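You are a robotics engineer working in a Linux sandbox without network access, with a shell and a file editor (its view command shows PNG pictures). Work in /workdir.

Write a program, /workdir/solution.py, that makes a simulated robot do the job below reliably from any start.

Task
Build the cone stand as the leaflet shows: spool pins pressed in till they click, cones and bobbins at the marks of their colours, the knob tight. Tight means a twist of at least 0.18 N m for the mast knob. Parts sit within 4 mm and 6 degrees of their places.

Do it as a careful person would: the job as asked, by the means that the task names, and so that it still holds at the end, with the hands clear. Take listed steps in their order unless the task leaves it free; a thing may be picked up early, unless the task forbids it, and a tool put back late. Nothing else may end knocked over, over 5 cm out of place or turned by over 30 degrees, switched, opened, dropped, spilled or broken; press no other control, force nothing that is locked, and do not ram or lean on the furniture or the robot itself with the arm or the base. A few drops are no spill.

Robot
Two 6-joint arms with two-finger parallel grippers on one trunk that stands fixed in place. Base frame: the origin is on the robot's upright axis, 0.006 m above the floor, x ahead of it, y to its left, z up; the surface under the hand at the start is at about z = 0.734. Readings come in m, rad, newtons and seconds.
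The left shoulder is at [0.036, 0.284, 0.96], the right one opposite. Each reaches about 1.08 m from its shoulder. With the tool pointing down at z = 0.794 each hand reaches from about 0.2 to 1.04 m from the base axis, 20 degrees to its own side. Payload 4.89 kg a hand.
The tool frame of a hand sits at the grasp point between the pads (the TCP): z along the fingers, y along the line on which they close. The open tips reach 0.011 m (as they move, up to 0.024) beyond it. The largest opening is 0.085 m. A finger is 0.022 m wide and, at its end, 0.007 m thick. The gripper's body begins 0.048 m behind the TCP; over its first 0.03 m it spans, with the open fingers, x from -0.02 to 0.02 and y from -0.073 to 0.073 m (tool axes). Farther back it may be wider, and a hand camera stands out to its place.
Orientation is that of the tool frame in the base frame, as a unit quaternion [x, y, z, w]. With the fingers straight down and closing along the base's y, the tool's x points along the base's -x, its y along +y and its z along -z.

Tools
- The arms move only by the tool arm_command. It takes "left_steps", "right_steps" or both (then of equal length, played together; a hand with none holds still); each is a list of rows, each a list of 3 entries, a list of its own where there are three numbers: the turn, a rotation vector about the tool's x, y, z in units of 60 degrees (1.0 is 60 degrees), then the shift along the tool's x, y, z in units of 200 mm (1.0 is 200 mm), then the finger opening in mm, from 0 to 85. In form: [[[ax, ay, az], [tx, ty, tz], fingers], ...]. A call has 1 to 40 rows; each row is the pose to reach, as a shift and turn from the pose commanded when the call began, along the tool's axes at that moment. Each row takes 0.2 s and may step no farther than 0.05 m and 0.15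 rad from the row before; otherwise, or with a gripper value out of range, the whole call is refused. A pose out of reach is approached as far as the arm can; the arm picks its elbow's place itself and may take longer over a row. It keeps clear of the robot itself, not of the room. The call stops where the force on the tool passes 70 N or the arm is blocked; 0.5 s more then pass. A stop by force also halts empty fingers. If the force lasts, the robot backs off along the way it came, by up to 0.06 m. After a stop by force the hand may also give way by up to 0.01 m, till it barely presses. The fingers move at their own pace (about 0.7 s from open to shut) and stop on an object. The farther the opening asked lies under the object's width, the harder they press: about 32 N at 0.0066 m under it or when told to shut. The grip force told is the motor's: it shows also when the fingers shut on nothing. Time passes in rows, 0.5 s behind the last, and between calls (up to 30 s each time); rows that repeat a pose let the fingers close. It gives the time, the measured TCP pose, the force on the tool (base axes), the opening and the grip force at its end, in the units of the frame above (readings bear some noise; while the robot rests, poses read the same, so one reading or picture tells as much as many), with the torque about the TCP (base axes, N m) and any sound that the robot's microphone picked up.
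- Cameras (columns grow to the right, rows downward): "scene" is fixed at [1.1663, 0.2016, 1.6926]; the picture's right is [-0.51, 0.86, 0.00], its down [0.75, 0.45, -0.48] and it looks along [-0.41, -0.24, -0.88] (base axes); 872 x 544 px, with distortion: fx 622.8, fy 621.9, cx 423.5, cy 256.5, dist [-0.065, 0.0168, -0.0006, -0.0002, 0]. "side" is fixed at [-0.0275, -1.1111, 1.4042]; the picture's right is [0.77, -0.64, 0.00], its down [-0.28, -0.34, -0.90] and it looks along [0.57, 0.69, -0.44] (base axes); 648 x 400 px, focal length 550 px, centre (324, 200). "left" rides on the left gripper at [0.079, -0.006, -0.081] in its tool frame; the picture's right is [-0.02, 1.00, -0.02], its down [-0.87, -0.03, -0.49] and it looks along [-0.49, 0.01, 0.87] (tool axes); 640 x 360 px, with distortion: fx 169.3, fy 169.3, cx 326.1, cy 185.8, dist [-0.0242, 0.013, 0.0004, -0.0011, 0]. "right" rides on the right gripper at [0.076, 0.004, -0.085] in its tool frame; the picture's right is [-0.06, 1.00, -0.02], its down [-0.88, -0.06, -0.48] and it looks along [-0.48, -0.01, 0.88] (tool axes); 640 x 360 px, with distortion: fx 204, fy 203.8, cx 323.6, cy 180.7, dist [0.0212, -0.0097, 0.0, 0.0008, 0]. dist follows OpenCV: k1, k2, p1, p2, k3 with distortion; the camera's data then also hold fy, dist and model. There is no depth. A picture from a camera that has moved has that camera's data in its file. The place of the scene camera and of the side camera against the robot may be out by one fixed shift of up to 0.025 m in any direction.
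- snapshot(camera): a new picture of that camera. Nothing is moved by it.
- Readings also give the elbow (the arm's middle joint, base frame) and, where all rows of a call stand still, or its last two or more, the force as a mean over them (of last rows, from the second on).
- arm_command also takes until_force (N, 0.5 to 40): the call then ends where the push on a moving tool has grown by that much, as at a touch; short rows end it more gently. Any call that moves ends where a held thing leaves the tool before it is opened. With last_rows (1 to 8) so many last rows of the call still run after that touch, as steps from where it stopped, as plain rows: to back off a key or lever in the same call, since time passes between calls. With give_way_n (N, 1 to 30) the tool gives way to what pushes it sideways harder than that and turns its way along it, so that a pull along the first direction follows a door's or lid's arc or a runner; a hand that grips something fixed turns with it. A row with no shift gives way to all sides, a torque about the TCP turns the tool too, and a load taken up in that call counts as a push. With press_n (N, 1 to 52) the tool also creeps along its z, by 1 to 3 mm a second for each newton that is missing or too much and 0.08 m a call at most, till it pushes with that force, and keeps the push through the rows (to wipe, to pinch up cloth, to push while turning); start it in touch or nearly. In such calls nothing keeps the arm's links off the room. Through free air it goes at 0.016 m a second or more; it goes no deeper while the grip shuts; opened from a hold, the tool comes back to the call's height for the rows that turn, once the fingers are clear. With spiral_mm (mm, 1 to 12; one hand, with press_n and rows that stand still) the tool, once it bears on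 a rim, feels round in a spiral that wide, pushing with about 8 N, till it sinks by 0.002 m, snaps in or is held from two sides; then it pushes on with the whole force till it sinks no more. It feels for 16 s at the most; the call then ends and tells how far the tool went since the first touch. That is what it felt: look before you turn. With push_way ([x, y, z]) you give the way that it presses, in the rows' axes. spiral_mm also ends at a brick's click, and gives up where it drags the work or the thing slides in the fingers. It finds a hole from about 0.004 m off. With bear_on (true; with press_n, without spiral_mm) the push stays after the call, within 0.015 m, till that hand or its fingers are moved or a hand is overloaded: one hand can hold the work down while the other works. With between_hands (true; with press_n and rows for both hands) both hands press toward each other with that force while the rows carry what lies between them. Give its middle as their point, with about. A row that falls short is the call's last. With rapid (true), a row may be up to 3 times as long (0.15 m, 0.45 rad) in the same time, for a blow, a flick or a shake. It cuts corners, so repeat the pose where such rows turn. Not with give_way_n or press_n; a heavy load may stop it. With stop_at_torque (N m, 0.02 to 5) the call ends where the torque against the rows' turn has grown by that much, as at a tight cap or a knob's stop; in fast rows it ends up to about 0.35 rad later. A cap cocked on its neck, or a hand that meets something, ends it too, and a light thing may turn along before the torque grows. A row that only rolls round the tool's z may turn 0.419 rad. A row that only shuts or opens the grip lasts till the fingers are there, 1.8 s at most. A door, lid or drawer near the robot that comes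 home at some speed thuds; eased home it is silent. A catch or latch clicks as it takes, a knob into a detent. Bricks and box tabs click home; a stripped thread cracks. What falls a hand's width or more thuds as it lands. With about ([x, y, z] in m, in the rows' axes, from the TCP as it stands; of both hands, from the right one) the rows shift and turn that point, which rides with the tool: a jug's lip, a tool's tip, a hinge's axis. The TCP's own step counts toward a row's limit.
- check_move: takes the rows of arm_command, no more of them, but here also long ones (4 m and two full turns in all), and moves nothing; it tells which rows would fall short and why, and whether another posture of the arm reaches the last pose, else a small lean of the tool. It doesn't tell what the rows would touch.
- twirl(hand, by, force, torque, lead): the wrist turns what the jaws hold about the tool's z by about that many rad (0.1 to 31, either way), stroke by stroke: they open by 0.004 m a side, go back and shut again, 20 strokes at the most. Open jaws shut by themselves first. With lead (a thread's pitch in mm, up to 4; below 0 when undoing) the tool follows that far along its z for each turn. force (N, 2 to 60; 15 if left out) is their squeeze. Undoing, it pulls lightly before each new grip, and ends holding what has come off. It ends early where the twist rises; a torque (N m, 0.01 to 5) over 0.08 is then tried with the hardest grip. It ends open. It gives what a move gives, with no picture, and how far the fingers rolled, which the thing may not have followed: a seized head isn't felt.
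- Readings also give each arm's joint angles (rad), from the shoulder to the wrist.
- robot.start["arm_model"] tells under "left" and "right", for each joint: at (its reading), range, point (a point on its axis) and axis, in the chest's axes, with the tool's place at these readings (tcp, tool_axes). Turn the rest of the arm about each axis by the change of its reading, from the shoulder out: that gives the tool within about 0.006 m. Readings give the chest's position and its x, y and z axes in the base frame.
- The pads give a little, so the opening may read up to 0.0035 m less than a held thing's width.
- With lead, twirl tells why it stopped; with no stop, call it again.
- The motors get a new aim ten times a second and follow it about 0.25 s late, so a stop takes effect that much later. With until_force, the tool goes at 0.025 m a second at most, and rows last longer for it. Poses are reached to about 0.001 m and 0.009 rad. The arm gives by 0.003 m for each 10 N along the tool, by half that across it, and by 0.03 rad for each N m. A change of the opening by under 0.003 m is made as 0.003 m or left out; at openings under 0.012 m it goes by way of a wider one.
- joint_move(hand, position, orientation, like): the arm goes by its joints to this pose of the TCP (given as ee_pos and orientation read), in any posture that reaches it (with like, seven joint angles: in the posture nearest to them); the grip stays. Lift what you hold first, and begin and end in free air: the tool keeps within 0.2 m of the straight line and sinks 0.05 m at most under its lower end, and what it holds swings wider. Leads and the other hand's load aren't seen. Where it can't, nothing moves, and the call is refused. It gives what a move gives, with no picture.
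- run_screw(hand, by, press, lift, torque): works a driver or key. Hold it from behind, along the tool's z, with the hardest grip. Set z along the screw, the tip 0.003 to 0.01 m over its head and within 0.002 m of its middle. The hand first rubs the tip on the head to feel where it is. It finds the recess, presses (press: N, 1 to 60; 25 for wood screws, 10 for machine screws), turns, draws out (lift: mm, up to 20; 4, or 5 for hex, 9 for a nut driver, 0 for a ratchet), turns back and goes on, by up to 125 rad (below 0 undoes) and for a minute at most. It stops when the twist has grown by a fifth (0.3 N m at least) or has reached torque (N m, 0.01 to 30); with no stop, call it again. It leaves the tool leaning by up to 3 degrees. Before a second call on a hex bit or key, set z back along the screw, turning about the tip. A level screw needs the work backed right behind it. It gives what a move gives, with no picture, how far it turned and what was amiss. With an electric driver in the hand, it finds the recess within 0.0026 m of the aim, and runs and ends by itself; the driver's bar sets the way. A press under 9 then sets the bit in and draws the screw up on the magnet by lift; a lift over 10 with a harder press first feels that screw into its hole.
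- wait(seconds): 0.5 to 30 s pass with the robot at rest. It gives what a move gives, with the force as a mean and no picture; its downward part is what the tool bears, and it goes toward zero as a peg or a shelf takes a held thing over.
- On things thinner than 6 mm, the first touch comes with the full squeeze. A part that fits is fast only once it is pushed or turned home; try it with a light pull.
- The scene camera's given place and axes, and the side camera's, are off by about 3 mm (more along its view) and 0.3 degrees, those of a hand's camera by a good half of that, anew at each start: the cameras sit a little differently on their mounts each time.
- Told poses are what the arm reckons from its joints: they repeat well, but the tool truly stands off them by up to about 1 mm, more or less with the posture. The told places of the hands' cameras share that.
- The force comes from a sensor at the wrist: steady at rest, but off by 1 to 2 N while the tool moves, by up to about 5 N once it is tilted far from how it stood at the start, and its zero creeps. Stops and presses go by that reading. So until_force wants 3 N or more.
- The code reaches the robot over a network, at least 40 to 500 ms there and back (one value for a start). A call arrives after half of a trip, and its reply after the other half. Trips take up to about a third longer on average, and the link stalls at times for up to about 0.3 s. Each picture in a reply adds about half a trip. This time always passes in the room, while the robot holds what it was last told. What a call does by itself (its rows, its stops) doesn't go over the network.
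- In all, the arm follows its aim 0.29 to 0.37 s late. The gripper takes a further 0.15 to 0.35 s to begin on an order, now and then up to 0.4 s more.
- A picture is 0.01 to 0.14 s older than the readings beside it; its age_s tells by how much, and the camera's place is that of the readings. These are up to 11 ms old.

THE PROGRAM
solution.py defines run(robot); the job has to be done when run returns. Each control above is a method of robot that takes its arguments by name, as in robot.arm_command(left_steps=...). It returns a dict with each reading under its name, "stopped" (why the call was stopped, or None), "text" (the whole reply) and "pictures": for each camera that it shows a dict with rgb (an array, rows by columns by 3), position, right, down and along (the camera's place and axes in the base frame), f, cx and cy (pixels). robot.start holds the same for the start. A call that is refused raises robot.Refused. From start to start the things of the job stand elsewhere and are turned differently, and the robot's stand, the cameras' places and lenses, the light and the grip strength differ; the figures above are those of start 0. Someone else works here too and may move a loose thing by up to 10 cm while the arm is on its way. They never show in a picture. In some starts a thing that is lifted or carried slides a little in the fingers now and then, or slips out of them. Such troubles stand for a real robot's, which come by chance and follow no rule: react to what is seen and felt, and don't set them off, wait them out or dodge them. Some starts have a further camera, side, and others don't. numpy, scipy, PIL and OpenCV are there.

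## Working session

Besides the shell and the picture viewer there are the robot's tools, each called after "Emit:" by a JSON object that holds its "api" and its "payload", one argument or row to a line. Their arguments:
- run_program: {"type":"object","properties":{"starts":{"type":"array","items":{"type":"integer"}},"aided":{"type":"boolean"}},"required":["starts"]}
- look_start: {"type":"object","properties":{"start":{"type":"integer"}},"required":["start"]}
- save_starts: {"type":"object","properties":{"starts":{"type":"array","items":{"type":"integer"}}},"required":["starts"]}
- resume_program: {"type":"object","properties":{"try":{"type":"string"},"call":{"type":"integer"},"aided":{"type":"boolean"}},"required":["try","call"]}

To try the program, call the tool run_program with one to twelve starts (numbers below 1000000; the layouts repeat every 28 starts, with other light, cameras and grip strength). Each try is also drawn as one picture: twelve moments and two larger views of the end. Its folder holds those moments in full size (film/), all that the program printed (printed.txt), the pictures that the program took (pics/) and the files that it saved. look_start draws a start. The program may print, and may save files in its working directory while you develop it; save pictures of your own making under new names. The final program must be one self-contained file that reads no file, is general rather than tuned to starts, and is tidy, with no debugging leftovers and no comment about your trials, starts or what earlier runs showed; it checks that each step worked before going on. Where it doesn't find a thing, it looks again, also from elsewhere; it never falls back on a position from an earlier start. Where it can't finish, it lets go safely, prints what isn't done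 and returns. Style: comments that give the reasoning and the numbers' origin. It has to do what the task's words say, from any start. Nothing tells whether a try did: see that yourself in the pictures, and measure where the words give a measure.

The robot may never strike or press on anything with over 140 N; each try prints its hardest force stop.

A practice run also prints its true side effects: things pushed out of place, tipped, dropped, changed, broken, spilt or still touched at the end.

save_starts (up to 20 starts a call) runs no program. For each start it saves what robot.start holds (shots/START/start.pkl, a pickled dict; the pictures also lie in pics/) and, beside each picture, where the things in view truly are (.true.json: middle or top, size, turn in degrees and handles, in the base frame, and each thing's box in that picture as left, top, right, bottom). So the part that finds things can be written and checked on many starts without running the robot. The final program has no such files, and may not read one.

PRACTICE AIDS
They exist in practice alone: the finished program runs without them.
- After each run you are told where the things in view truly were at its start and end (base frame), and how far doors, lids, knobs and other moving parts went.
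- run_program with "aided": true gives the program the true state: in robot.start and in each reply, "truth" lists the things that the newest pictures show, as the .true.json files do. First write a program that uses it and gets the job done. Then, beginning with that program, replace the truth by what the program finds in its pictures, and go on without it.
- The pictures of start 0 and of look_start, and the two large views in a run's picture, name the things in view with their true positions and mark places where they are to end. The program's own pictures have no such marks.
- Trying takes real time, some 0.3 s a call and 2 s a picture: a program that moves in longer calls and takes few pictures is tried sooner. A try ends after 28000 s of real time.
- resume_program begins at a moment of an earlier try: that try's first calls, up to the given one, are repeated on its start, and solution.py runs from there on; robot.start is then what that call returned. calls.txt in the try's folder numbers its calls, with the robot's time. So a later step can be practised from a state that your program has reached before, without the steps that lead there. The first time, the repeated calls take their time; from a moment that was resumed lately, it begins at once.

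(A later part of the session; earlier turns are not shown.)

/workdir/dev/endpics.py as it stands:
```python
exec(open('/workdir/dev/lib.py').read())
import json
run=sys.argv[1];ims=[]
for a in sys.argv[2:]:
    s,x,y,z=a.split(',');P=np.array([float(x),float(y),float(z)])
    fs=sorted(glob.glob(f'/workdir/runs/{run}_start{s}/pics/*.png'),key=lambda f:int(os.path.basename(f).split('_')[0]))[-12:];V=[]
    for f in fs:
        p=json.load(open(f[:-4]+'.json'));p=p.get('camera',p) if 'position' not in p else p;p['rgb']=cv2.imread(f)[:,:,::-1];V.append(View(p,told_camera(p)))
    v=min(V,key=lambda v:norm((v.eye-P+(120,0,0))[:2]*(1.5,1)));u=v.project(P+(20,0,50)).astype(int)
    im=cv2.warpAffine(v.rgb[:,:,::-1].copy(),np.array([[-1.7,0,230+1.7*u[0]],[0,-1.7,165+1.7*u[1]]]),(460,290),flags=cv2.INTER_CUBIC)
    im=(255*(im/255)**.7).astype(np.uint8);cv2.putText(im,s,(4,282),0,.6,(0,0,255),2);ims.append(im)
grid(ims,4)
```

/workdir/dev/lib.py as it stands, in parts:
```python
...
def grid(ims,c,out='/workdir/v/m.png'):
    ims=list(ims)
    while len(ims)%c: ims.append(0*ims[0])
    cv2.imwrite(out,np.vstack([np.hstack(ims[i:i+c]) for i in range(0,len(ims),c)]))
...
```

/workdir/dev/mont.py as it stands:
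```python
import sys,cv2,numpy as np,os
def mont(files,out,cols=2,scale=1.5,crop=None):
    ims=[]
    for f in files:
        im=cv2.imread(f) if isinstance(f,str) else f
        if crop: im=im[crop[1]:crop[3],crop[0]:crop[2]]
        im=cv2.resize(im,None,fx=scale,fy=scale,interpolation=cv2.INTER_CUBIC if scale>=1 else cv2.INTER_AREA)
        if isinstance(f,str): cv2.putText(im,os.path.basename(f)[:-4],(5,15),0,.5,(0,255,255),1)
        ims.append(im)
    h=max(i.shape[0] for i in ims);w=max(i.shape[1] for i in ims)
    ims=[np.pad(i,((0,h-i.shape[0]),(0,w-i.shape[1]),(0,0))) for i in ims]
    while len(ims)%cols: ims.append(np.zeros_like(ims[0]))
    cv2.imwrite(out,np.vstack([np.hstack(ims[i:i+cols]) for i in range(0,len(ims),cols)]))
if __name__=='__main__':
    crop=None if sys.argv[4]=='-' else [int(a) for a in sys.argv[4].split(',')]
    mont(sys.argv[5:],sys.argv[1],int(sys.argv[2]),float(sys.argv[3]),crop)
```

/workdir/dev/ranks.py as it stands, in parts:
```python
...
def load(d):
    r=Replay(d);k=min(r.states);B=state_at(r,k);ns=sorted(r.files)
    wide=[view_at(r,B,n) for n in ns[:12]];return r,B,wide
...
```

View /workdir/v/m.png

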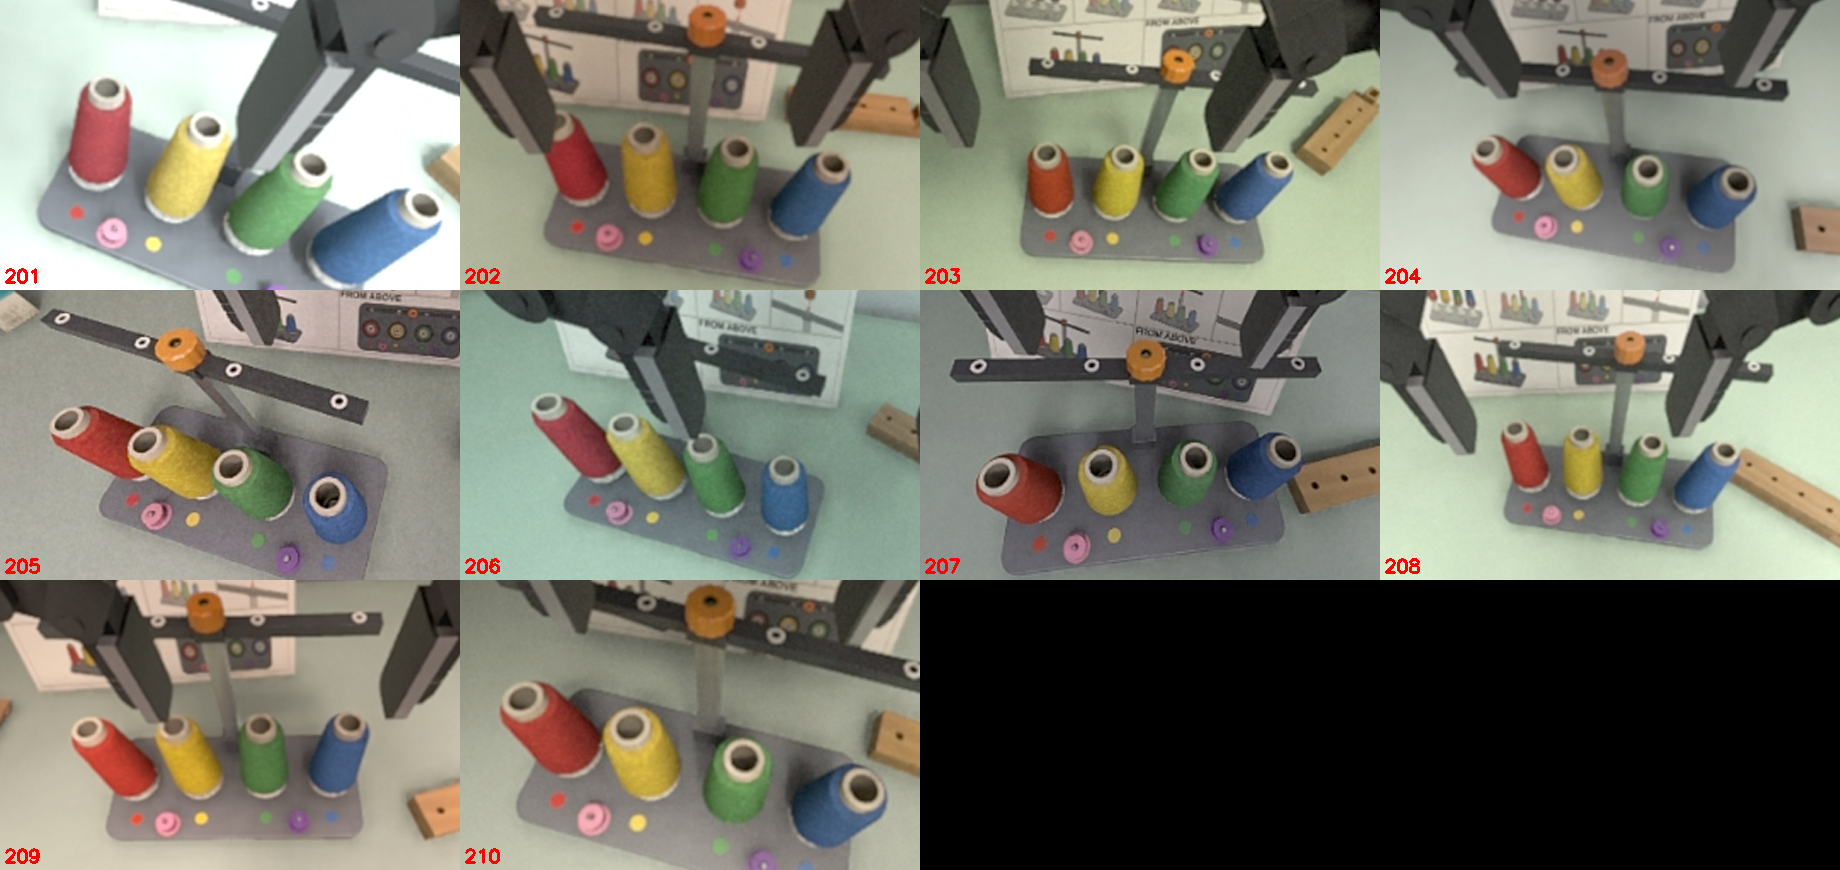

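Emit:
{"api": "run_program", "payload": {
  "starts": [211,212,213,214,215,216,217,218,219]
}}

```text
start 211: the program ran to its end; ended at 1077 s after 463 calls; force stops 0; side effects: none; picture: runs/025_start211/film.png
truly, at the start (base frame, m): cone stand foot middle [0.843, -0.184, 0.764], turned -88.0 degrees; cone holder middle [0.645, -0.44, 0.759], turned 131.0 degrees; thread cone middle [0.747, 0.142, 0.793], turned 42.0 degrees; cone holder middle [0.817, -0.447, 0.759], turned -64.0 degrees; thread cone middle [0.707, -0.041, 0.793], turned -95.0 degrees; cone holder middle [0.611, -0.224, 0.759], turned -131.0 degrees; thread cone middle [0.629, 0.132, 0.793], turned 65.0 degrees; cone holder middle [0.669, -0.563, 0.759], turned 105.0 degrees; thread cone middle [0.831, 0.077, 0.793], turned -59.0 degrees; wound bobbin middle [0.681, -0.318, 0.747], turned -141.0 degrees; wound bobbin middle [0.614, -0.071, 0.747], turned 107.0 degrees; guide mast middle [0.936, -0.575, 0.845], turned 94.0 degrees; thread guide bar middle [0.862, 0.381, 0.747], turned -2.0 degrees; spool pin middle [0.925, -0.401, 0.786], turned -95.0 degrees; spool pin middle [0.928, -0.443, 0.786], turned -17.0 degrees; spool pin middle [0.93, -0.484, 0.786], turned -60.0 degrees
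truly, at the end (base frame, m): cone stand foot middle [0.843, -0.184, 0.764], turned -88.0 degrees; cone holder middle [0.839, -0.143, 0.791], turned -167.0 degrees; thread cone middle [0.836, -0.063, 0.829], turned 75.0 degrees; cone holder middle [0.843, -0.225, 0.791], turned -1.0 degrees; thread cone middle [0.839, -0.144, 0.829], turned -92.0 degrees; cone holder middle [0.836, -0.062, 0.791], turned -84.0 degrees; thread cone middle [0.842, -0.225, 0.829], turned 98.0 degrees; cone holder middle [0.845, -0.306, 0.791], turned 93.0 degrees; thread cone middle [0.845, -0.306, 0.829], turned 4.0 degrees; wound bobbin middle [0.784, -0.105, 0.762], turned -124.0 degrees; wound bobbin middle [0.789, -0.267, 0.762], turned 94.0 degrees; guide mast middle [0.899, -0.182, 0.855], turned 91.0 degrees; thread guide bar middle [0.899, -0.182, 0.934], turned -87.0 degrees; spool pin middle [0.845, -0.306, 0.795], turned -6.0 degrees; spool pin middle [0.842, -0.225, 0.795], turned -3.0 degrees; spool pin middle [0.839, -0.143, 0.795], turned 44.0 degrees
The cone stand is built.

start 212: the program ran to its end; ended at 1788 s after 658 calls; force stops 0; side effects: none; picture: runs/025_start212/film.png
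truly, at the start (base frame, m): cone stand foot middle [0.816, -0.085, 0.772], turned -96.0 degrees; cone holder middle [0.604, -0.53, 0.768], turned 126.0 degrees; thread cone middle [0.776, 0.271, 0.802], turned -94.0 degrees; cone holder middle [0.638, -0.169, 0.768], turned -28.0 degrees; thread cone middle [0.75, 0.131, 0.802], turned 127.0 degrees; cone holder middle [0.951, -0.242, 0.768], turned 171.0 degrees; thread cone middle [0.873, 0.244, 0.802], turned -112.0 degrees; cone holder middle [0.634, -0.325, 0.768], turned 29.0 degrees; thread cone middle [0.67, 0.188, 0.802], turned -172.0 degrees; wound bobbin middle [0.627, 0.136, 0.756], turned -173.0 degrees; wound bobbin middle [0.591, 0.019, 0.756], turned -114.0 degrees; guide mast middle [0.753, -0.472, 0.854], turned 53.0 degrees; thread guide bar middle [0.913, 0.432, 0.756], turned -173.0 degrees; spool pin middle [0.859, -0.333, 0.794], turned 64.0 degrees; spool pin middle [0.834, -0.366, 0.794], turned 106.0 degrees; spool pin middle [0.808, -0.4, 0.794], turned -90.0 degrees
truly, at the end (base frame, m): cone stand foot middle [0.816, -0.085, 0.772], turned -96.0 degrees; cone holder middle [0.818, -0.044, 0.799], turned -165.0 degrees; thread cone middle [0.826, 0.038, 0.837], turned -159.0 degrees; cone holder middle [0.809, -0.125, 0.799], turned -14.0 degrees; thread cone middle [0.818, -0.043, 0.837], turned 122.0 degrees; cone holder middle [0.826, 0.038, 0.799], turned -149.0 degrees; thread cone middle [0.809, -0.125, 0.837], turned -73.0 degrees; cone holder middle [0.801, -0.206, 0.799], turned 68.0 degrees; thread cone middle [0.8, -0.206, 0.837], turned -149.0 degrees; wound bobbin middle [0.768, 0.002, 0.77], turned -103.0 degrees; wound bobbin middle [0.752, -0.16, 0.77], turned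 -135.0 degrees; guide mast middle [0.872, -0.09, 0.863], turned -97.0 degrees; thread guide bar middle [0.872, -0.09, 0.943], turned 81.0 degrees; spool pin middle [0.818, -0.044, 0.803], turned 35.0 degrees; spool pin middle [0.826, 0.037, 0.803], turned -43.0 degrees; spool pin middle [0.801, -0.206, 0.803], turned 47.0 degrees
Setback: the blue cone slipped out of the fingers
Setback: the blue cone slipped out of the fingers
Setback: the mast does not get home; it ends 37 mm above its seat
Setback: the mast does not get home; it ends 38 mm above its seat
Setback: no hand can get at the next mast or its place
The cone stand is built.

start 213: the program ran to its end; ended at 1419 s after 503 calls; force stops 0; side effects: none; picture: runs/025_start213/film.png
truly, at the start (base frame, m): cone stand foot middle [0.825, -0.105, 0.762], turned -92.0 degrees; cone holder middle [0.666, -0.277, 0.757], turned 44.0 degrees; thread cone middle [0.76, 0.121, 0.789], turned 178.0 degrees; cone holder middle [0.625, -0.474, 0.757], turned 95.0 degrees; thread cone middle [0.674, 0.144, 0.789], turned -77.0 degrees; cone holder middle [0.71, -0.331, 0.757], turned 155.0 degrees; thread cone middle [0.956, 0.084, 0.789], turned -20.0 degrees; cone holder middle [0.761, -0.458, 0.757], turned 172.0 degrees; thread cone middle [0.84, 0.144, 0.789], turned 30.0 degrees; wound bobbin middle [0.617, -0.06, 0.746], turned -8.0 degrees; wound bobbin middle [0.734, 0.037, 0.746], turned 5.0 degrees; guide mast middle [0.937, -0.459, 0.838], turned 89.0 degrees; thread guide bar middle [0.935, 0.332, 0.746], turned -39.0 degrees; spool pin middle [0.939, -0.296, 0.782], turned 30.0 degrees; spool pin middle [0.939, -0.335, 0.782], turned -101.0 degrees; spool pin middle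 [0.938, -0.374, 0.782], turned 137.0 degrees
truly, at the end (base frame, m): cone stand foot middle [0.825, -0.105, 0.762], turned -92.0 degrees; cone holder middle [0.826, 0.01, 0.787], turned 88.0 degrees; thread cone middle [0.826, 0.01, 0.822], turned 177.0 degrees; cone holder middle [0.822, -0.142, 0.787], turned 154.0 degrees; thread cone middle [0.824, -0.068, 0.822], turned -48.0 degrees; cone holder middle [0.824, -0.067, 0.787], turned -146.0 degrees; thread cone middle [0.822, -0.143, 0.822], turned -36.0 degrees; cone holder middle [0.82, -0.219, 0.787], turned -130.0 degrees; thread cone middle [0.819, -0.219, 0.822], turned 118.0 degrees; wound bobbin middle [0.775, -0.027, 0.76], turned 5.0 degrees; wound bobbin middle [0.77, -0.179, 0.76], turned 49.0 degrees; guide mast middle [0.877, -0.106, 0.846], turned 87.0 degrees; thread guide bar middle [0.878, -0.106, 0.921], turned -94.0 degrees; spool pin middle [0.822, -0.142, 0.791], turned 45.0 degrees; spool pin middle [0.82, -0.219, 0.791], turned -102.0 degrees; spool pin middle [0.826, 0.01, 0.791], turned -119.0 degrees
Setback: the knob is not where it was
Setback: the knob is not where it was
The cone stand is built.

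start 214: the program ran to its end; ended at 1173 s after 447 calls; force stops 0; side effects: none; picture: runs/025_start214/film.png
truly, at the start (base frame, m): cone stand foot middle [0.835, -0.125, 0.763], turned -91.0 degrees; cone holder middle [0.848, -0.333, 0.759], turned 145.0 degrees; thread cone middle [0.743, 0.096, 0.792], turned -21.0 degrees; cone holder middle [0.745, -0.504, 0.759], turned 136.0 degrees; thread cone middle [0.875, 0.113, 0.792], turned -102.0 degrees; cone holder middle [0.659, -0.182, 0.759], turned -89.0 degrees; thread cone middle [0.643, 0.148, 0.792], turned -104.0 degrees; cone holder middle [1.025, -0.384, 0.759], turned -40.0 degrees; thread cone middle [0.844, 0.2, 0.792], turned -86.0 degrees; wound bobbin middle [0.634, -0.075, 0.747], turned -154.0 degrees; wound bobbin middle [0.679, -0.265, 0.747], turned 32.0 degrees; guide mast middle [0.918, -0.508, 0.844], turned 81.0 degrees; thread guide bar middle [0.71, 0.302, 0.76], turned 18.0 degrees; spool pin middle [0.946, -0.337, 0.785], turned 124.0 degrees; spool pin middle [0.94, -0.378, 0.785], turned -9.0 degrees; spool pin middle [0.933, -0.419, 0.785], turned 117.0 degrees
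truly, at the end (base frame, m): cone stand foot middle [0.835, -0.125, 0.763], turned -91.0 degrees; cone holder middle [0.833, -0.084, 0.79], turned -140.0 degrees; thread cone middle [0.834, -0.004, 0.828], turned -22.0 degrees; cone holder middle [0.832, -0.166, 0.79], turned -180.0 degrees; thread cone middle [0.833, -0.084, 0.828], turned -132.0 degrees; cone holder middle [0.831, -0.246, 0.79], turned -135.0 degrees; thread cone middle [0.832, -0.167, 0.828], turned -74.0 degrees; cone holder middle [0.834, -0.004, 0.79], turned 35.0 degrees; thread cone middle [0.832, -0.246, 0.828], turned 4.0 degrees; wound bobbin middle [0.78, -0.043, 0.761], turned -154.0 degrees; wound bobbin middle [0.777, -0.206, 0.761], turned 62.0 degrees; guide mast middle [0.89, -0.126, 0.854], turned 88.0 degrees; thread guide bar middle [0.89, -0.126, 0.933], turned 86.0 degrees; spool pin middle [0.831, -0.247, 0.794], turned 133.0 degrees; spool pin middle [0.832, -0.166, 0.794], turned 104.0 degrees; spool pin middle [0.834, -0.004, 0.794], turned -129.0 degrees
The cone stand is built.

start 215: the program ran to its end; ended at 1145 s after 468 calls; force stops 0; side effects: none; picture: runs/025_start215/film.png
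truly, at the start (base frame, m): cone stand foot middle [0.903, -0.084, 0.756], turned -88.0 degrees; cone holder middle [0.752, -0.189, 0.752], turned 122.0 degrees; thread cone middle [0.761, 0.062, 0.784], turned -123.0 degrees; cone holder middle [0.65, -0.41, 0.752], turned 179.0 degrees; thread cone middle [0.873, 0.181, 0.784], turned 95.0 degrees; cone holder middle [1.004, -0.437, 0.752], turned -1.0 degrees; thread cone middle [0.693, 0.159, 0.784], turned -146.0 degrees; cone holder middle [0.83, -0.601, 0.752], turned -24.0 degrees; thread cone middle [0.988, 0.165, 0.784], turned -98.0 degrees; wound bobbin middle [0.77, -0.01, 0.741], turned 29.0 degrees; wound bobbin middle [0.734, -0.081, 0.741], turned -177.0 degrees; guide mast middle [0.8, -0.458, 0.833], turned 115.0 degrees; thread guide bar middle [0.625, 0.012, 0.741], turned -100.0 degrees; spool pin middle [0.79, -0.303, 0.777], turned -88.0 degrees; spool pin middle [0.797, -0.342, 0.777], turned 114.0 degrees; spool pin middle [0.804, -0.38, 0.777], turned 129.0 degrees
truly, at the end (base frame, m): cone stand foot middle [0.877, -0.112, 0.756], turned -97.0 degrees; cone holder middle [0.887, 0.002, 0.781], turned 113.0 degrees; thread cone middle [0.887, 0.002, 0.817], turned -129.0 degrees; cone holder middle [0.878, -0.074, 0.781], turned 68.0 degrees; thread cone middle [0.878, -0.074, 0.817], turned 88.0 degrees; cone holder middle [0.861, -0.225, 0.781], turned 55.0 degrees; thread cone middle [0.87, -0.15, 0.817], turned -122.0 degrees; cone holder middle [0.87, -0.15, 0.781], turned 30.0 degrees; thread cone middle [0.861, -0.225, 0.817], turned -29.0 degrees; wound bobbin middle [0.833, -0.029, 0.754], turned -38.0 degrees; wound bobbin middle [0.815, -0.182, 0.754], turned 164.0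 degrees; guide mast middle [0.929, -0.118, 0.842], turned -97.0 degrees; thread guide bar middle [0.929, -0.118, 0.917], turned 85.0 degrees; spool pin middle [0.888, 0.002, 0.785], turned 45.0 degrees; spool pin middle [0.879, -0.074, 0.785], turned -174.0 degrees; spool pin middle [0.87, -0.15, 0.785], turned -158.0 degrees
The cone stand is built.

start 216: the program ran to its end; ended at 1252 s after 439 calls; force stops 0; side effects: none; picture: runs/025_start216/film.png
truly, at the start (base frame, m): cone stand foot middle [0.806, -0.087, 0.768], turned -108.0 degrees; cone holder middle [0.876, -0.598, 0.764], turned -62.0 degrees; thread cone middle [0.827, 0.14, 0.797], turned -156.0 degrees; cone holder middle [0.581, -0.354, 0.764], turned -11.0 degrees; thread cone middle [0.682, 0.197, 0.797], turned 129.0 degrees; cone holder middle [1.014, -0.33, 0.764], turned -61.0 degrees; thread cone middle [0.917, 0.118, 0.797], turned -66.0 degrees; cone holder middle [0.743, -0.404, 0.764], turned -115.0 degrees; thread cone middle [0.777, 0.224, 0.797], turned 66.0 degrees; wound bobbin middle [0.63, -0.026, 0.752], turned 56.0 degrees; wound bobbin middle [0.656, -0.076, 0.752], turned -95.0 degrees; guide mast middle [0.813, -0.498, 0.848], turned 83.0 degrees; thread guide bar middle [0.815, 0.339, 0.757], turned 145.0 degrees; spool pin middle [0.834, -0.328, 0.789], turned 87.0 degrees; spool pin middle [0.829, -0.369, 0.789], turned -152.0 degrees; spool pin middle [0.824, -0.41, 0.789], turned 76.0 degrees
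truly, at the end (base frame, m): cone stand foot middle [0.806, -0.087, 0.768], turned -108.0 degrees; cone holder middle [0.766, -0.202, 0.794], turned -19.0 degrees; thread cone middle [0.84, 0.028, 0.832], turned -161.0 degrees; cone holder middle [0.791, -0.125, 0.794], turned 17.0 degrees; thread cone middle [0.816, -0.048, 0.832], turned 142.0 degrees; cone holder middle [0.816, -0.049, 0.794], turned -76.0 degrees; thread cone middle [0.791, -0.124, 0.832], turned -128.0 degrees; cone holder middle [0.84, 0.028, 0.794], turned -79.0 degrees; thread cone middle [0.767, -0.202, 0.832], turned -101.0 degrees; wound bobbin middle [0.777, 0.006, 0.766], turned 69.0 degrees; wound bobbin middle [0.728, -0.146, 0.766], turned -98.0 degrees; guide mast middle [0.858, -0.104, 0.857], turned 71.0 degrees; thread guide bar middle [0.858, -0.104, 0.936], turned 70.0 degrees; spool pin middle [0.767, -0.201, 0.799], turned 17.0 degrees; spool pin middle [0.816, -0.048, 0.799], turned 137.0 degrees; spool pin middle [0.84, 0.028, 0.799], turned -160.0 degrees
The cone stand is built.

start 217: the program ran to its end; ended at 1037 s after 426 calls; force stops 0; side effects: none; picture: runs/025_start217/film.png
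truly, at the start (base frame, m): cone stand foot middle [0.871, -0.201, 0.753], turned -128.0 degrees; cone holder middle [0.66, -0.116, 0.748], turned 160.0 degrees; thread cone middle [0.993, -0.005, 0.78], turned 27.0 degrees; cone holder middle [0.767, -0.517, 0.748], turned 174.0 degrees; thread cone middle [0.81, 0.066, 0.78], turned -78.0 degrees; cone holder middle [0.722, -0.336, 0.748], turned -60.0 degrees; thread cone middle [0.711, 0.129, 0.78], turned -86.0 degrees; cone holder middle [0.639, -0.418, 0.748], turned -99.0 degrees; thread cone middle [0.909, 0.108, 0.78], turned -139.0 degrees; wound bobbin middle [0.658, -0.249, 0.737], turned 176.0 degrees; wound bobbin middle [0.648, -0.001, 0.737], turned 144.0 degrees; guide mast middle [0.845, -0.577, 0.829], turned 63.0 degrees; thread guide bar middle [0.957, 0.287, 0.743], turned 74.0 degrees; spool pin middle [0.92, -0.431, 0.773], turned -72.0 degrees; spool pin middle [0.902, -0.466, 0.773], turned -81.0 degrees; spool pin middle [0.884, -0.501, 0.773], turned -3.0 degrees
truly, at the end (base frame, m): cone stand foot middle [0.871, -0.201, 0.753], turned -128.0 degrees; cone holder middle [0.94, -0.109, 0.778], turned 152.0 degrees; thread cone middle [0.94, -0.11, 0.814], turned 80.0 degrees; cone holder middle [0.845, -0.229, 0.778], turned -164.0 degrees; thread cone middle [0.892, -0.169, 0.814], turned -102.0 degrees; cone holder middle [0.893, -0.169, 0.778], turned -66.0 degrees; thread cone middle [0.845, -0.228, 0.814], turned -94.0 degrees; cone holder middle [0.798, -0.289, 0.778], turned -75.0 degrees; thread cone middle [0.798, -0.289, 0.814], turned 33.0 degrees; wound bobbin middle [0.876, -0.107, 0.751], turned -177.0 degrees; wound bobbin middle [0.782, -0.227, 0.751], turned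 120.0 degrees; guide mast middle [0.912, -0.233, 0.838], turned 51.0 degrees; thread guide bar middle [0.912, -0.233, 0.913], turned 50.0 degrees; spool pin middle [0.94, -0.109, 0.782], turned 67.0 degrees; spool pin middle [0.798, -0.289, 0.782], turned -137.0 degrees; spool pin middle [0.846, -0.229, 0.782], turned 120.0 degrees
The cone stand is built.

start 218: the program ran to its end; ended at 1244 s after 472 calls; force stops 0; side effects: none; picture: runs/025_start218/film.png
truly, at the start (base frame, m): cone stand foot middle [0.846, -0.135, 0.766], turned -93.0 degrees; cone holder middle [0.796, -0.548, 0.761], turned 21.0 degrees; thread cone middle [0.831, 0.105, 0.795], turned 118.0 degrees; cone holder middle [0.654, -0.614, 0.761], turned -158.0 degrees; thread cone middle [0.823, 0.182, 0.795], turned 59.0 degrees; cone holder middle [0.711, -0.401, 0.761], turned -116.0 degrees; thread cone middle [0.689, 0.138, 0.795], turned -84.0 degrees; cone holder middle [0.807, -0.642, 0.761], turned 122.0 degrees; thread cone middle [0.955, 0.142, 0.795], turned -80.0 degrees; wound bobbin middle [0.657, -0.208, 0.749], turned 148.0 degrees; wound bobbin middle [0.632, -0.12, 0.749], turned 128.0 degrees; guide mast middle [0.885, -0.544, 0.847], turned 66.0 degrees; thread guide bar middle [0.782, 0.333, 0.755], turned -39.0 degrees; spool pin middle [0.956, -0.385, 0.787], turned -78.0 degrees; spool pin middle [0.939, -0.423, 0.787], turned 147.0 degrees; spool pin middle [0.922, -0.461, 0.787], turned 21.0 degrees
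truly, at the end (base frame, m): cone stand foot middle [0.846, -0.135, 0.766], turned -93.0 degrees; cone holder middle [0.845, -0.094, 0.792], turned 79.0 degrees; thread cone middle [0.85, -0.013, 0.83], turned 161.0 degrees; cone holder middle [0.85, -0.013, 0.792], turned -87.0 degrees; thread cone middle [0.845, -0.094, 0.83], turned 87.0 degrees; cone holder middle [0.841, -0.176, 0.792], turned -59.0 degrees; thread cone middle [0.84, -0.176, 0.83], turned -56.0 degrees; cone holder middle [0.837, -0.257, 0.792], turned 119.0 degrees; thread cone middle [0.836, -0.257, 0.83], turned -128.0 degrees; wound bobbin middle [0.794, -0.051, 0.764], turned 161.0 degrees; wound bobbin middle [0.785, -0.213, 0.764], turned 118.0 degrees; guide mast middle [0.902, -0.138, 0.856], turned 87.0 degrees; thread guide bar middle [0.901, -0.138, 0.936], turned -92.0 degrees; spool pin middle [0.836, -0.257, 0.796], turned -71.0 degrees; spool pin middle [0.851, -0.013, 0.796], turned -73.0 degrees; spool pin middle [0.841, -0.176, 0.796], turned 131.0 degrees
Setback: the yellow cone is not where it was
The cone stand is built.

start 219: the program ran to its end; ended at 974 s after 409 calls; force stops 0; side effects: none; picture: runs/025_start219/film.png
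truly, at the start (base frame, m): cone stand foot middle [0.813, -0.221, 0.76], turned 80.0 degrees; cone holder middle [0.826, -0.567, 0.755], turned -93.0 degrees; thread cone middle [0.876, 0.108, 0.789], turned 15.0 degrees; cone holder middle [0.792, -0.654, 0.755], turned 140.0 degrees; thread cone middle [0.682, 0.041, 0.789], turned -108.0 degrees; cone holder middle [0.678, -0.437, 0.755], turned 140.0 degrees; thread cone middle [0.951, -0.013, 0.789], turned 98.0 degrees; cone holder middle [0.943, -0.231, 0.755], turned 173.0 degrees; thread cone middle [0.828, 0.024, 0.789], turned -109.0 degrees; wound bobbin middle [0.663, -0.101, 0.743], turned -112.0 degrees; wound bobbin middle [0.658, -0.139, 0.743], turned -36.0 degrees; guide mast middle [0.94, -0.549, 0.842], turned 99.0 degrees; thread guide bar middle [0.736, 0.274, 0.746], turned 121.0 degrees; spool pin middle [0.913, -0.374, 0.781], turned -73.0 degrees; spool pin middle [0.919, -0.416, 0.781], turned 131.0 degrees; spool pin middle [0.926, -0.458, 0.781], turned 56.0 degrees
truly, at the end (base frame, m): cone stand foot middle [0.813, -0.221, 0.76], turned 80.0 degrees; cone holder middle [0.823, -0.181, 0.787], turned -41.0 degrees; thread cone middle [0.794, -0.343, 0.825], turned 96.0 degrees; cone holder middle [0.808, -0.262, 0.787], turned -155.0 degrees; thread cone middle [0.808, -0.262, 0.825], turned -87.0 degrees; cone holder middle [0.794, -0.343, 0.787], turned 175.0 degrees; thread cone middle [0.823, -0.18, 0.825], turned -151.0 degrees; cone holder middle [0.837, -0.099, 0.787], turned -151.0 degrees; thread cone middle [0.836, -0.099, 0.825], turned -103.0 degrees; wound bobbin middle [0.856, -0.312, 0.757], turned -167.0 degrees; wound bobbin middle [0.885, -0.149, 0.757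], turned -46.0 degrees; guide mast middle [0.757, -0.211, 0.852], turned -101.0 degrees; thread guide bar middle [0.757, -0.211, 0.933], turned -102.0 degrees; spool pin middle [0.809, -0.262, 0.791], turned -61.0 degrees; spool pin middle [0.794, -0.344, 0.791], turned -158.0 degrees; spool pin middle [0.837, -0.099, 0.791], turned 157.0 degrees
The cone stand is built.
```

```bash
cd /workdir; export OMP_NUM_THREADS=1; cat > /tmp/t.py <<'EOF'
exec(open('/workdir/dev/lib.py').read())
import json
d='/workdir/runs/025_start212'
fs=[f for f in sorted(glob.glob(d+'/pics/*.png'),key=lambda f:int(os.path.basename(f).split('_')[0])) if '/000_' not in f]
calls=[l.split() for l in open(d+'/calls.txt') if 'snapshot' in l]
print(len(fs),len(calls));o=[]
for f,c in zip(fs,calls):
    p=json.load(open(f[:-4]+'.json'))
    if 370<int(c[0])<545 and abs(p['position'][2]-1.103)>.008: o.append('%s %ss %s %s;'%(c[0],c[1][:-2],os.path.basename(f)[:5],(np.array(p['position'])*1e3).round().astype(int)))
print(*o)
EOF
python /tmp/t.py
```

```text
148 148
378 1016s 425_r [ 925  -94 1072]; 459 1203s 509_r [ 754 -471 1189]; 461 1207s 511_r [ 705 -579 1163]; 463 1212s 513_r [ 721 -359 1164]; 487 1294s 539_r [ 873  -50 1077]; 491 1305s 543_r [ 874  -49 1115]; 495 1325s 547_l [839 429 892]; 500 1335s 552_l [625  87 881]; 509 1359s 562_r [646  91 907]; 519 1383s 572_r [ 875  -38 1094]; 523 1393s 576_r [ 614 -248  887]; 528 1404s 581_r [ 794 -128 1087]; 532 1412s 585_r [ 795 -128 1093]; 534 1415s 587_r [ 786 -130 1088];
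```

```bash
cd /workdir; export OMP_NUM_THREADS=1; sed -i 's/370<int(c\[0\])<545/335<int(c[0])<460/' /tmp/t.py; cat >> /tmp/t.py <<'EOF'
sel=[(c[0],f) for f,c in zip(fs,calls) if 335<int(c[0])<492 and abs(json.load(open(f[:-4]+'.json'))['position'][2]-1.103)>.008][-8:]
ims=[]
for n,f in sel:
    im=cv2.imread(f)[20:260,200:460][::-1,::-1];im=cv2.resize((255*(im/255)**.7).astype(np.uint8),None,fx=1.5,fy=1.5,interpolation=cv2.INTER_CUBIC);cv2.putText(im,n,(4,20),0,.6,(0,0,255),2);ims.append(im)
grid(ims,4)
EOF
python /tmp/t.py
```

```text
148 148
378 1016s 425_r [ 925  -94 1072]; 459 1203s 509_r [ 754 -471 1189];
```

View /workdir/v/m.png

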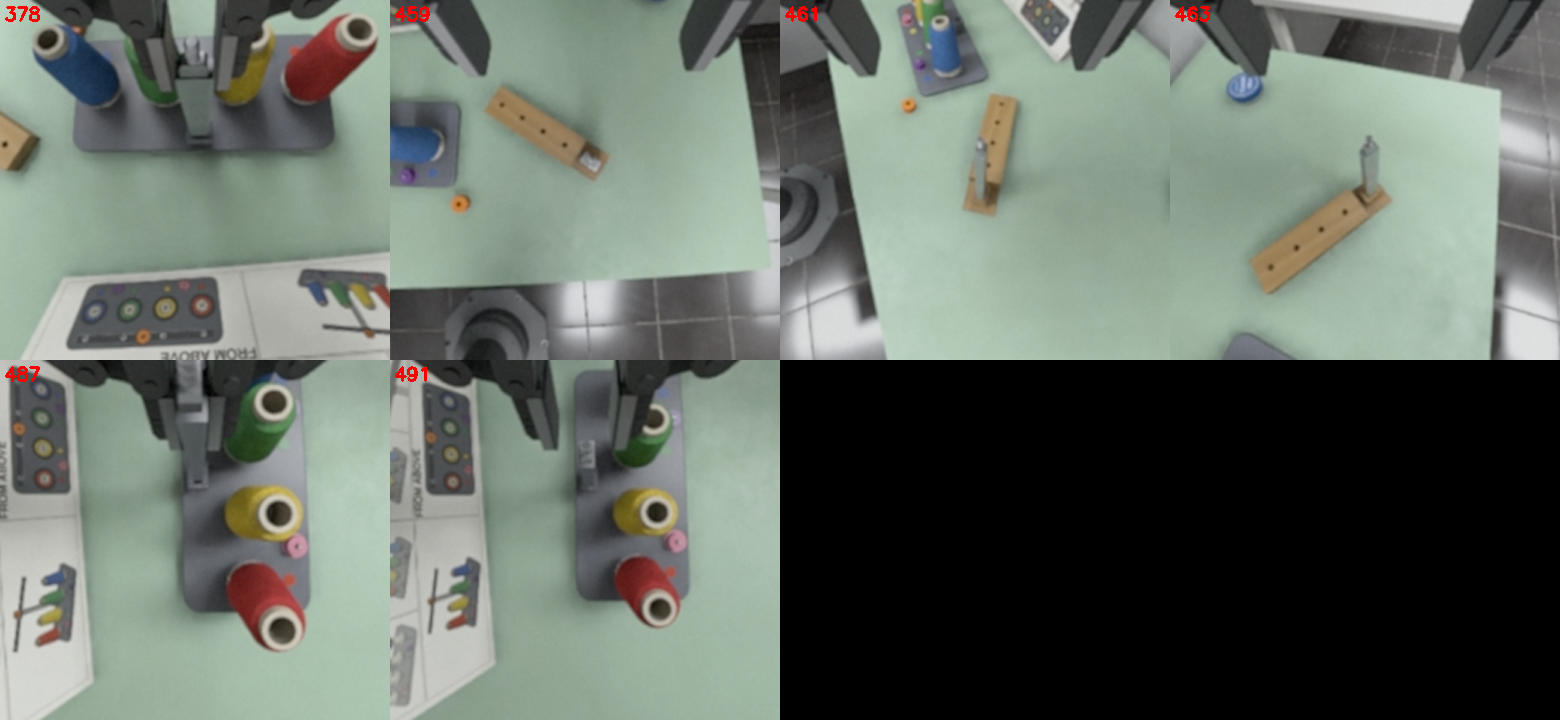

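```bash
cd /workdir && md5sum solution.py && export OMP_NUM_THREADS=1; python dev/endpics.py 025 211,843,-184,764 212,816,-85,772 213,825,-105,762 214,835,-125,763 215,877,-112,756 216,806,-87,768 217,871,-201,753 218,846,-135,766 219,813,-221,760; ls runs | tail -25; ls runs/024_start201/film
```

```text
1bba3f0a8c2d452801925109a2dd826e  solution.py
023_start195
023_start196
023_start197
023_start198
023_start199
023_start200
024_start201
024_start202
024_start203
024_start204
024_start205
024_start206
024_start207
024_start208
024_start209
024_start210
025_start211
025_start212
025_start213
025_start214
025_start215
025_start216
025_start217
025_start218
025_start219
00_0s.png
01_24s.png
02_89s.png
03_115s.png
04_187s.png
05_271s.png
06_347s.png
07_489s.png
08_607s.png
09_753s.png
10_1040s.png
11_1138s.png
```

View /workdir/v/m.png

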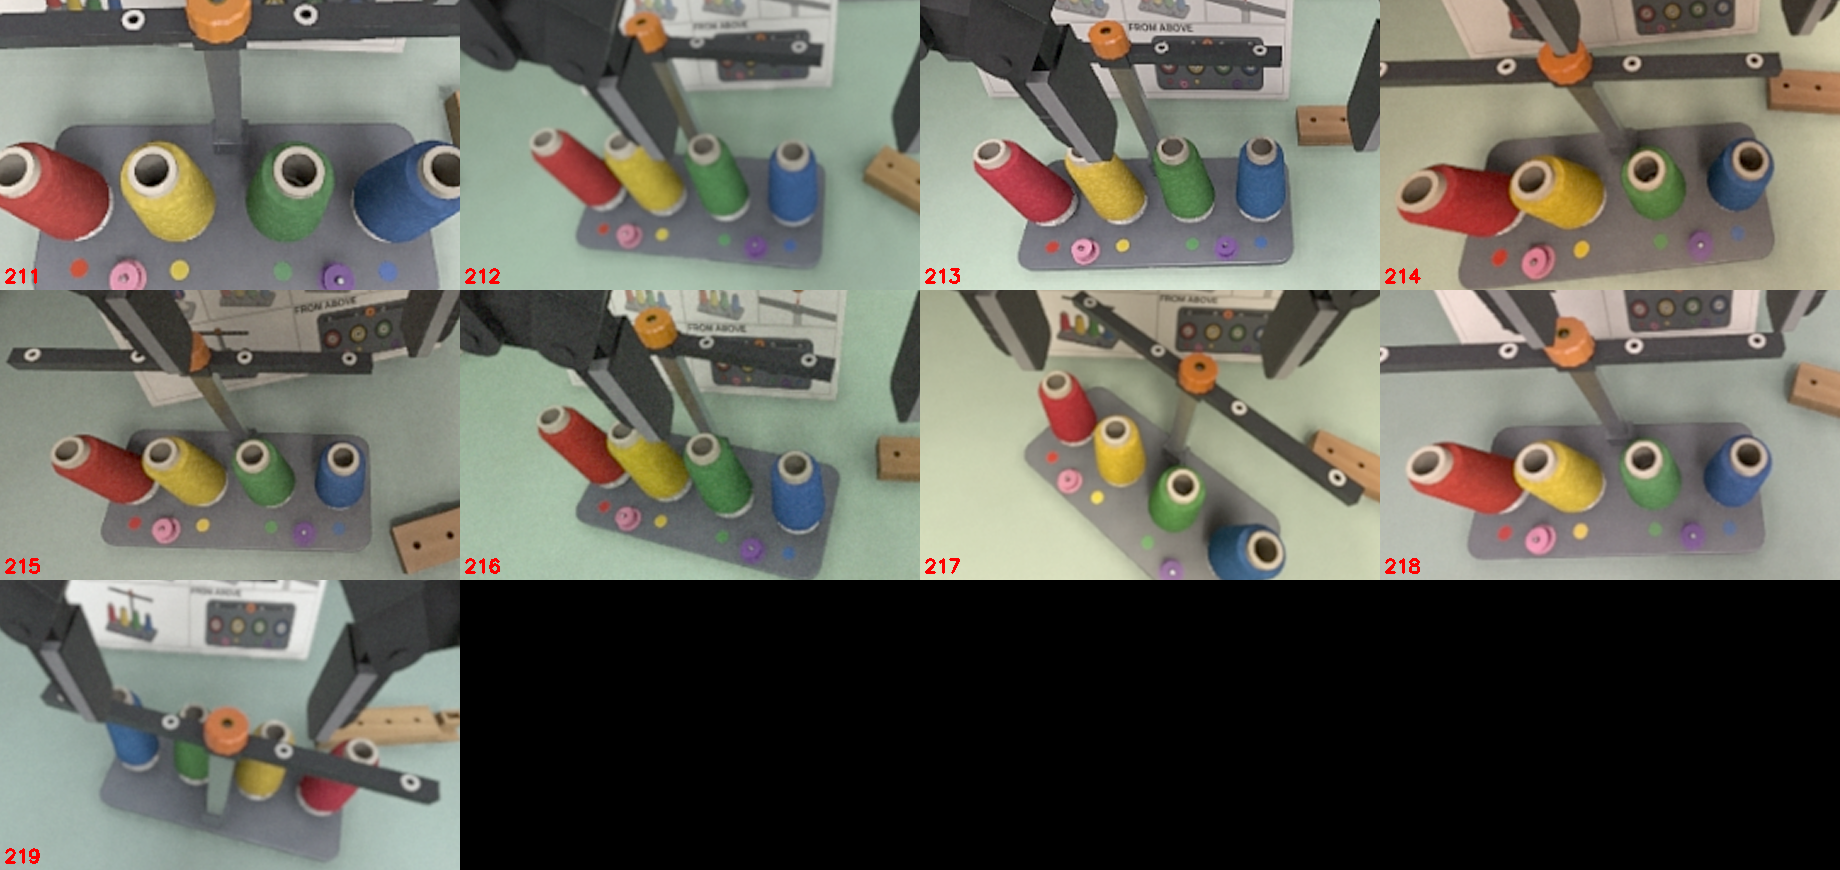

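```bash
cd /workdir && cat dev/endpics.py; ls runs/024_start201 runs/024_start201/pics | tail -30
```

```text
exec(open('/workdir/dev/lib.py').read())
import json
run=sys.argv[1];ims=[]
for a in sys.argv[2:]:
    s,x,y,z=a.split(',');P=np.array([float(x),float(y),float(z)])
    fs=sorted(glob.glob(f'/workdir/runs/{run}_start{s}/pics/*.png'),key=lambda f:int(os.path.basename(f).split('_')[0]))[-12:];V=[]
    for f in fs:
        p=json.load(open(f[:-4]+'.json'));p=p.get('camera',p) if 'position' not in p else p;p['rgb']=cv2.imread(f)[:,:,::-1];V.append(View(p,told_camera(p)))
    v=min(V,key=lambda v:norm((v.eye-P+(120,0,0))[:2]*(1.5,1)));u=v.project(P+(20,0,50)).astype(int)
    im=cv2.warpAffine(v.rgb[:,:,::-1].copy(),np.array([[-1.7,0,230+1.7*u[0]],[0,-1.7,165+1.7*u[1]]]),(460,290),flags=cv2.INTER_CUBIC)
    im=(255*(im/255)**.7).astype(np.uint8);cv2.putText(im,s,(4,282),0,.6,(0,0,255),2);ims.append(im)
grid(ims,4)
368_right.json
368_right.png
370_right.json
370_right.png
486_right.json
486_right.png
491_left.json
491_left.png
493_left.json
493_left.png
495_left.json
495_left.png
497_left.json
497_left.png
499_left.json
499_left.png
501_left.json
501_left.png
505_right.json
505_right.png
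507_right.json
507_right.png
509_right.json
509_right.png
511_right.json
511_right.png
513_right.json
513_right.png
515_right.json
515_right.png
```

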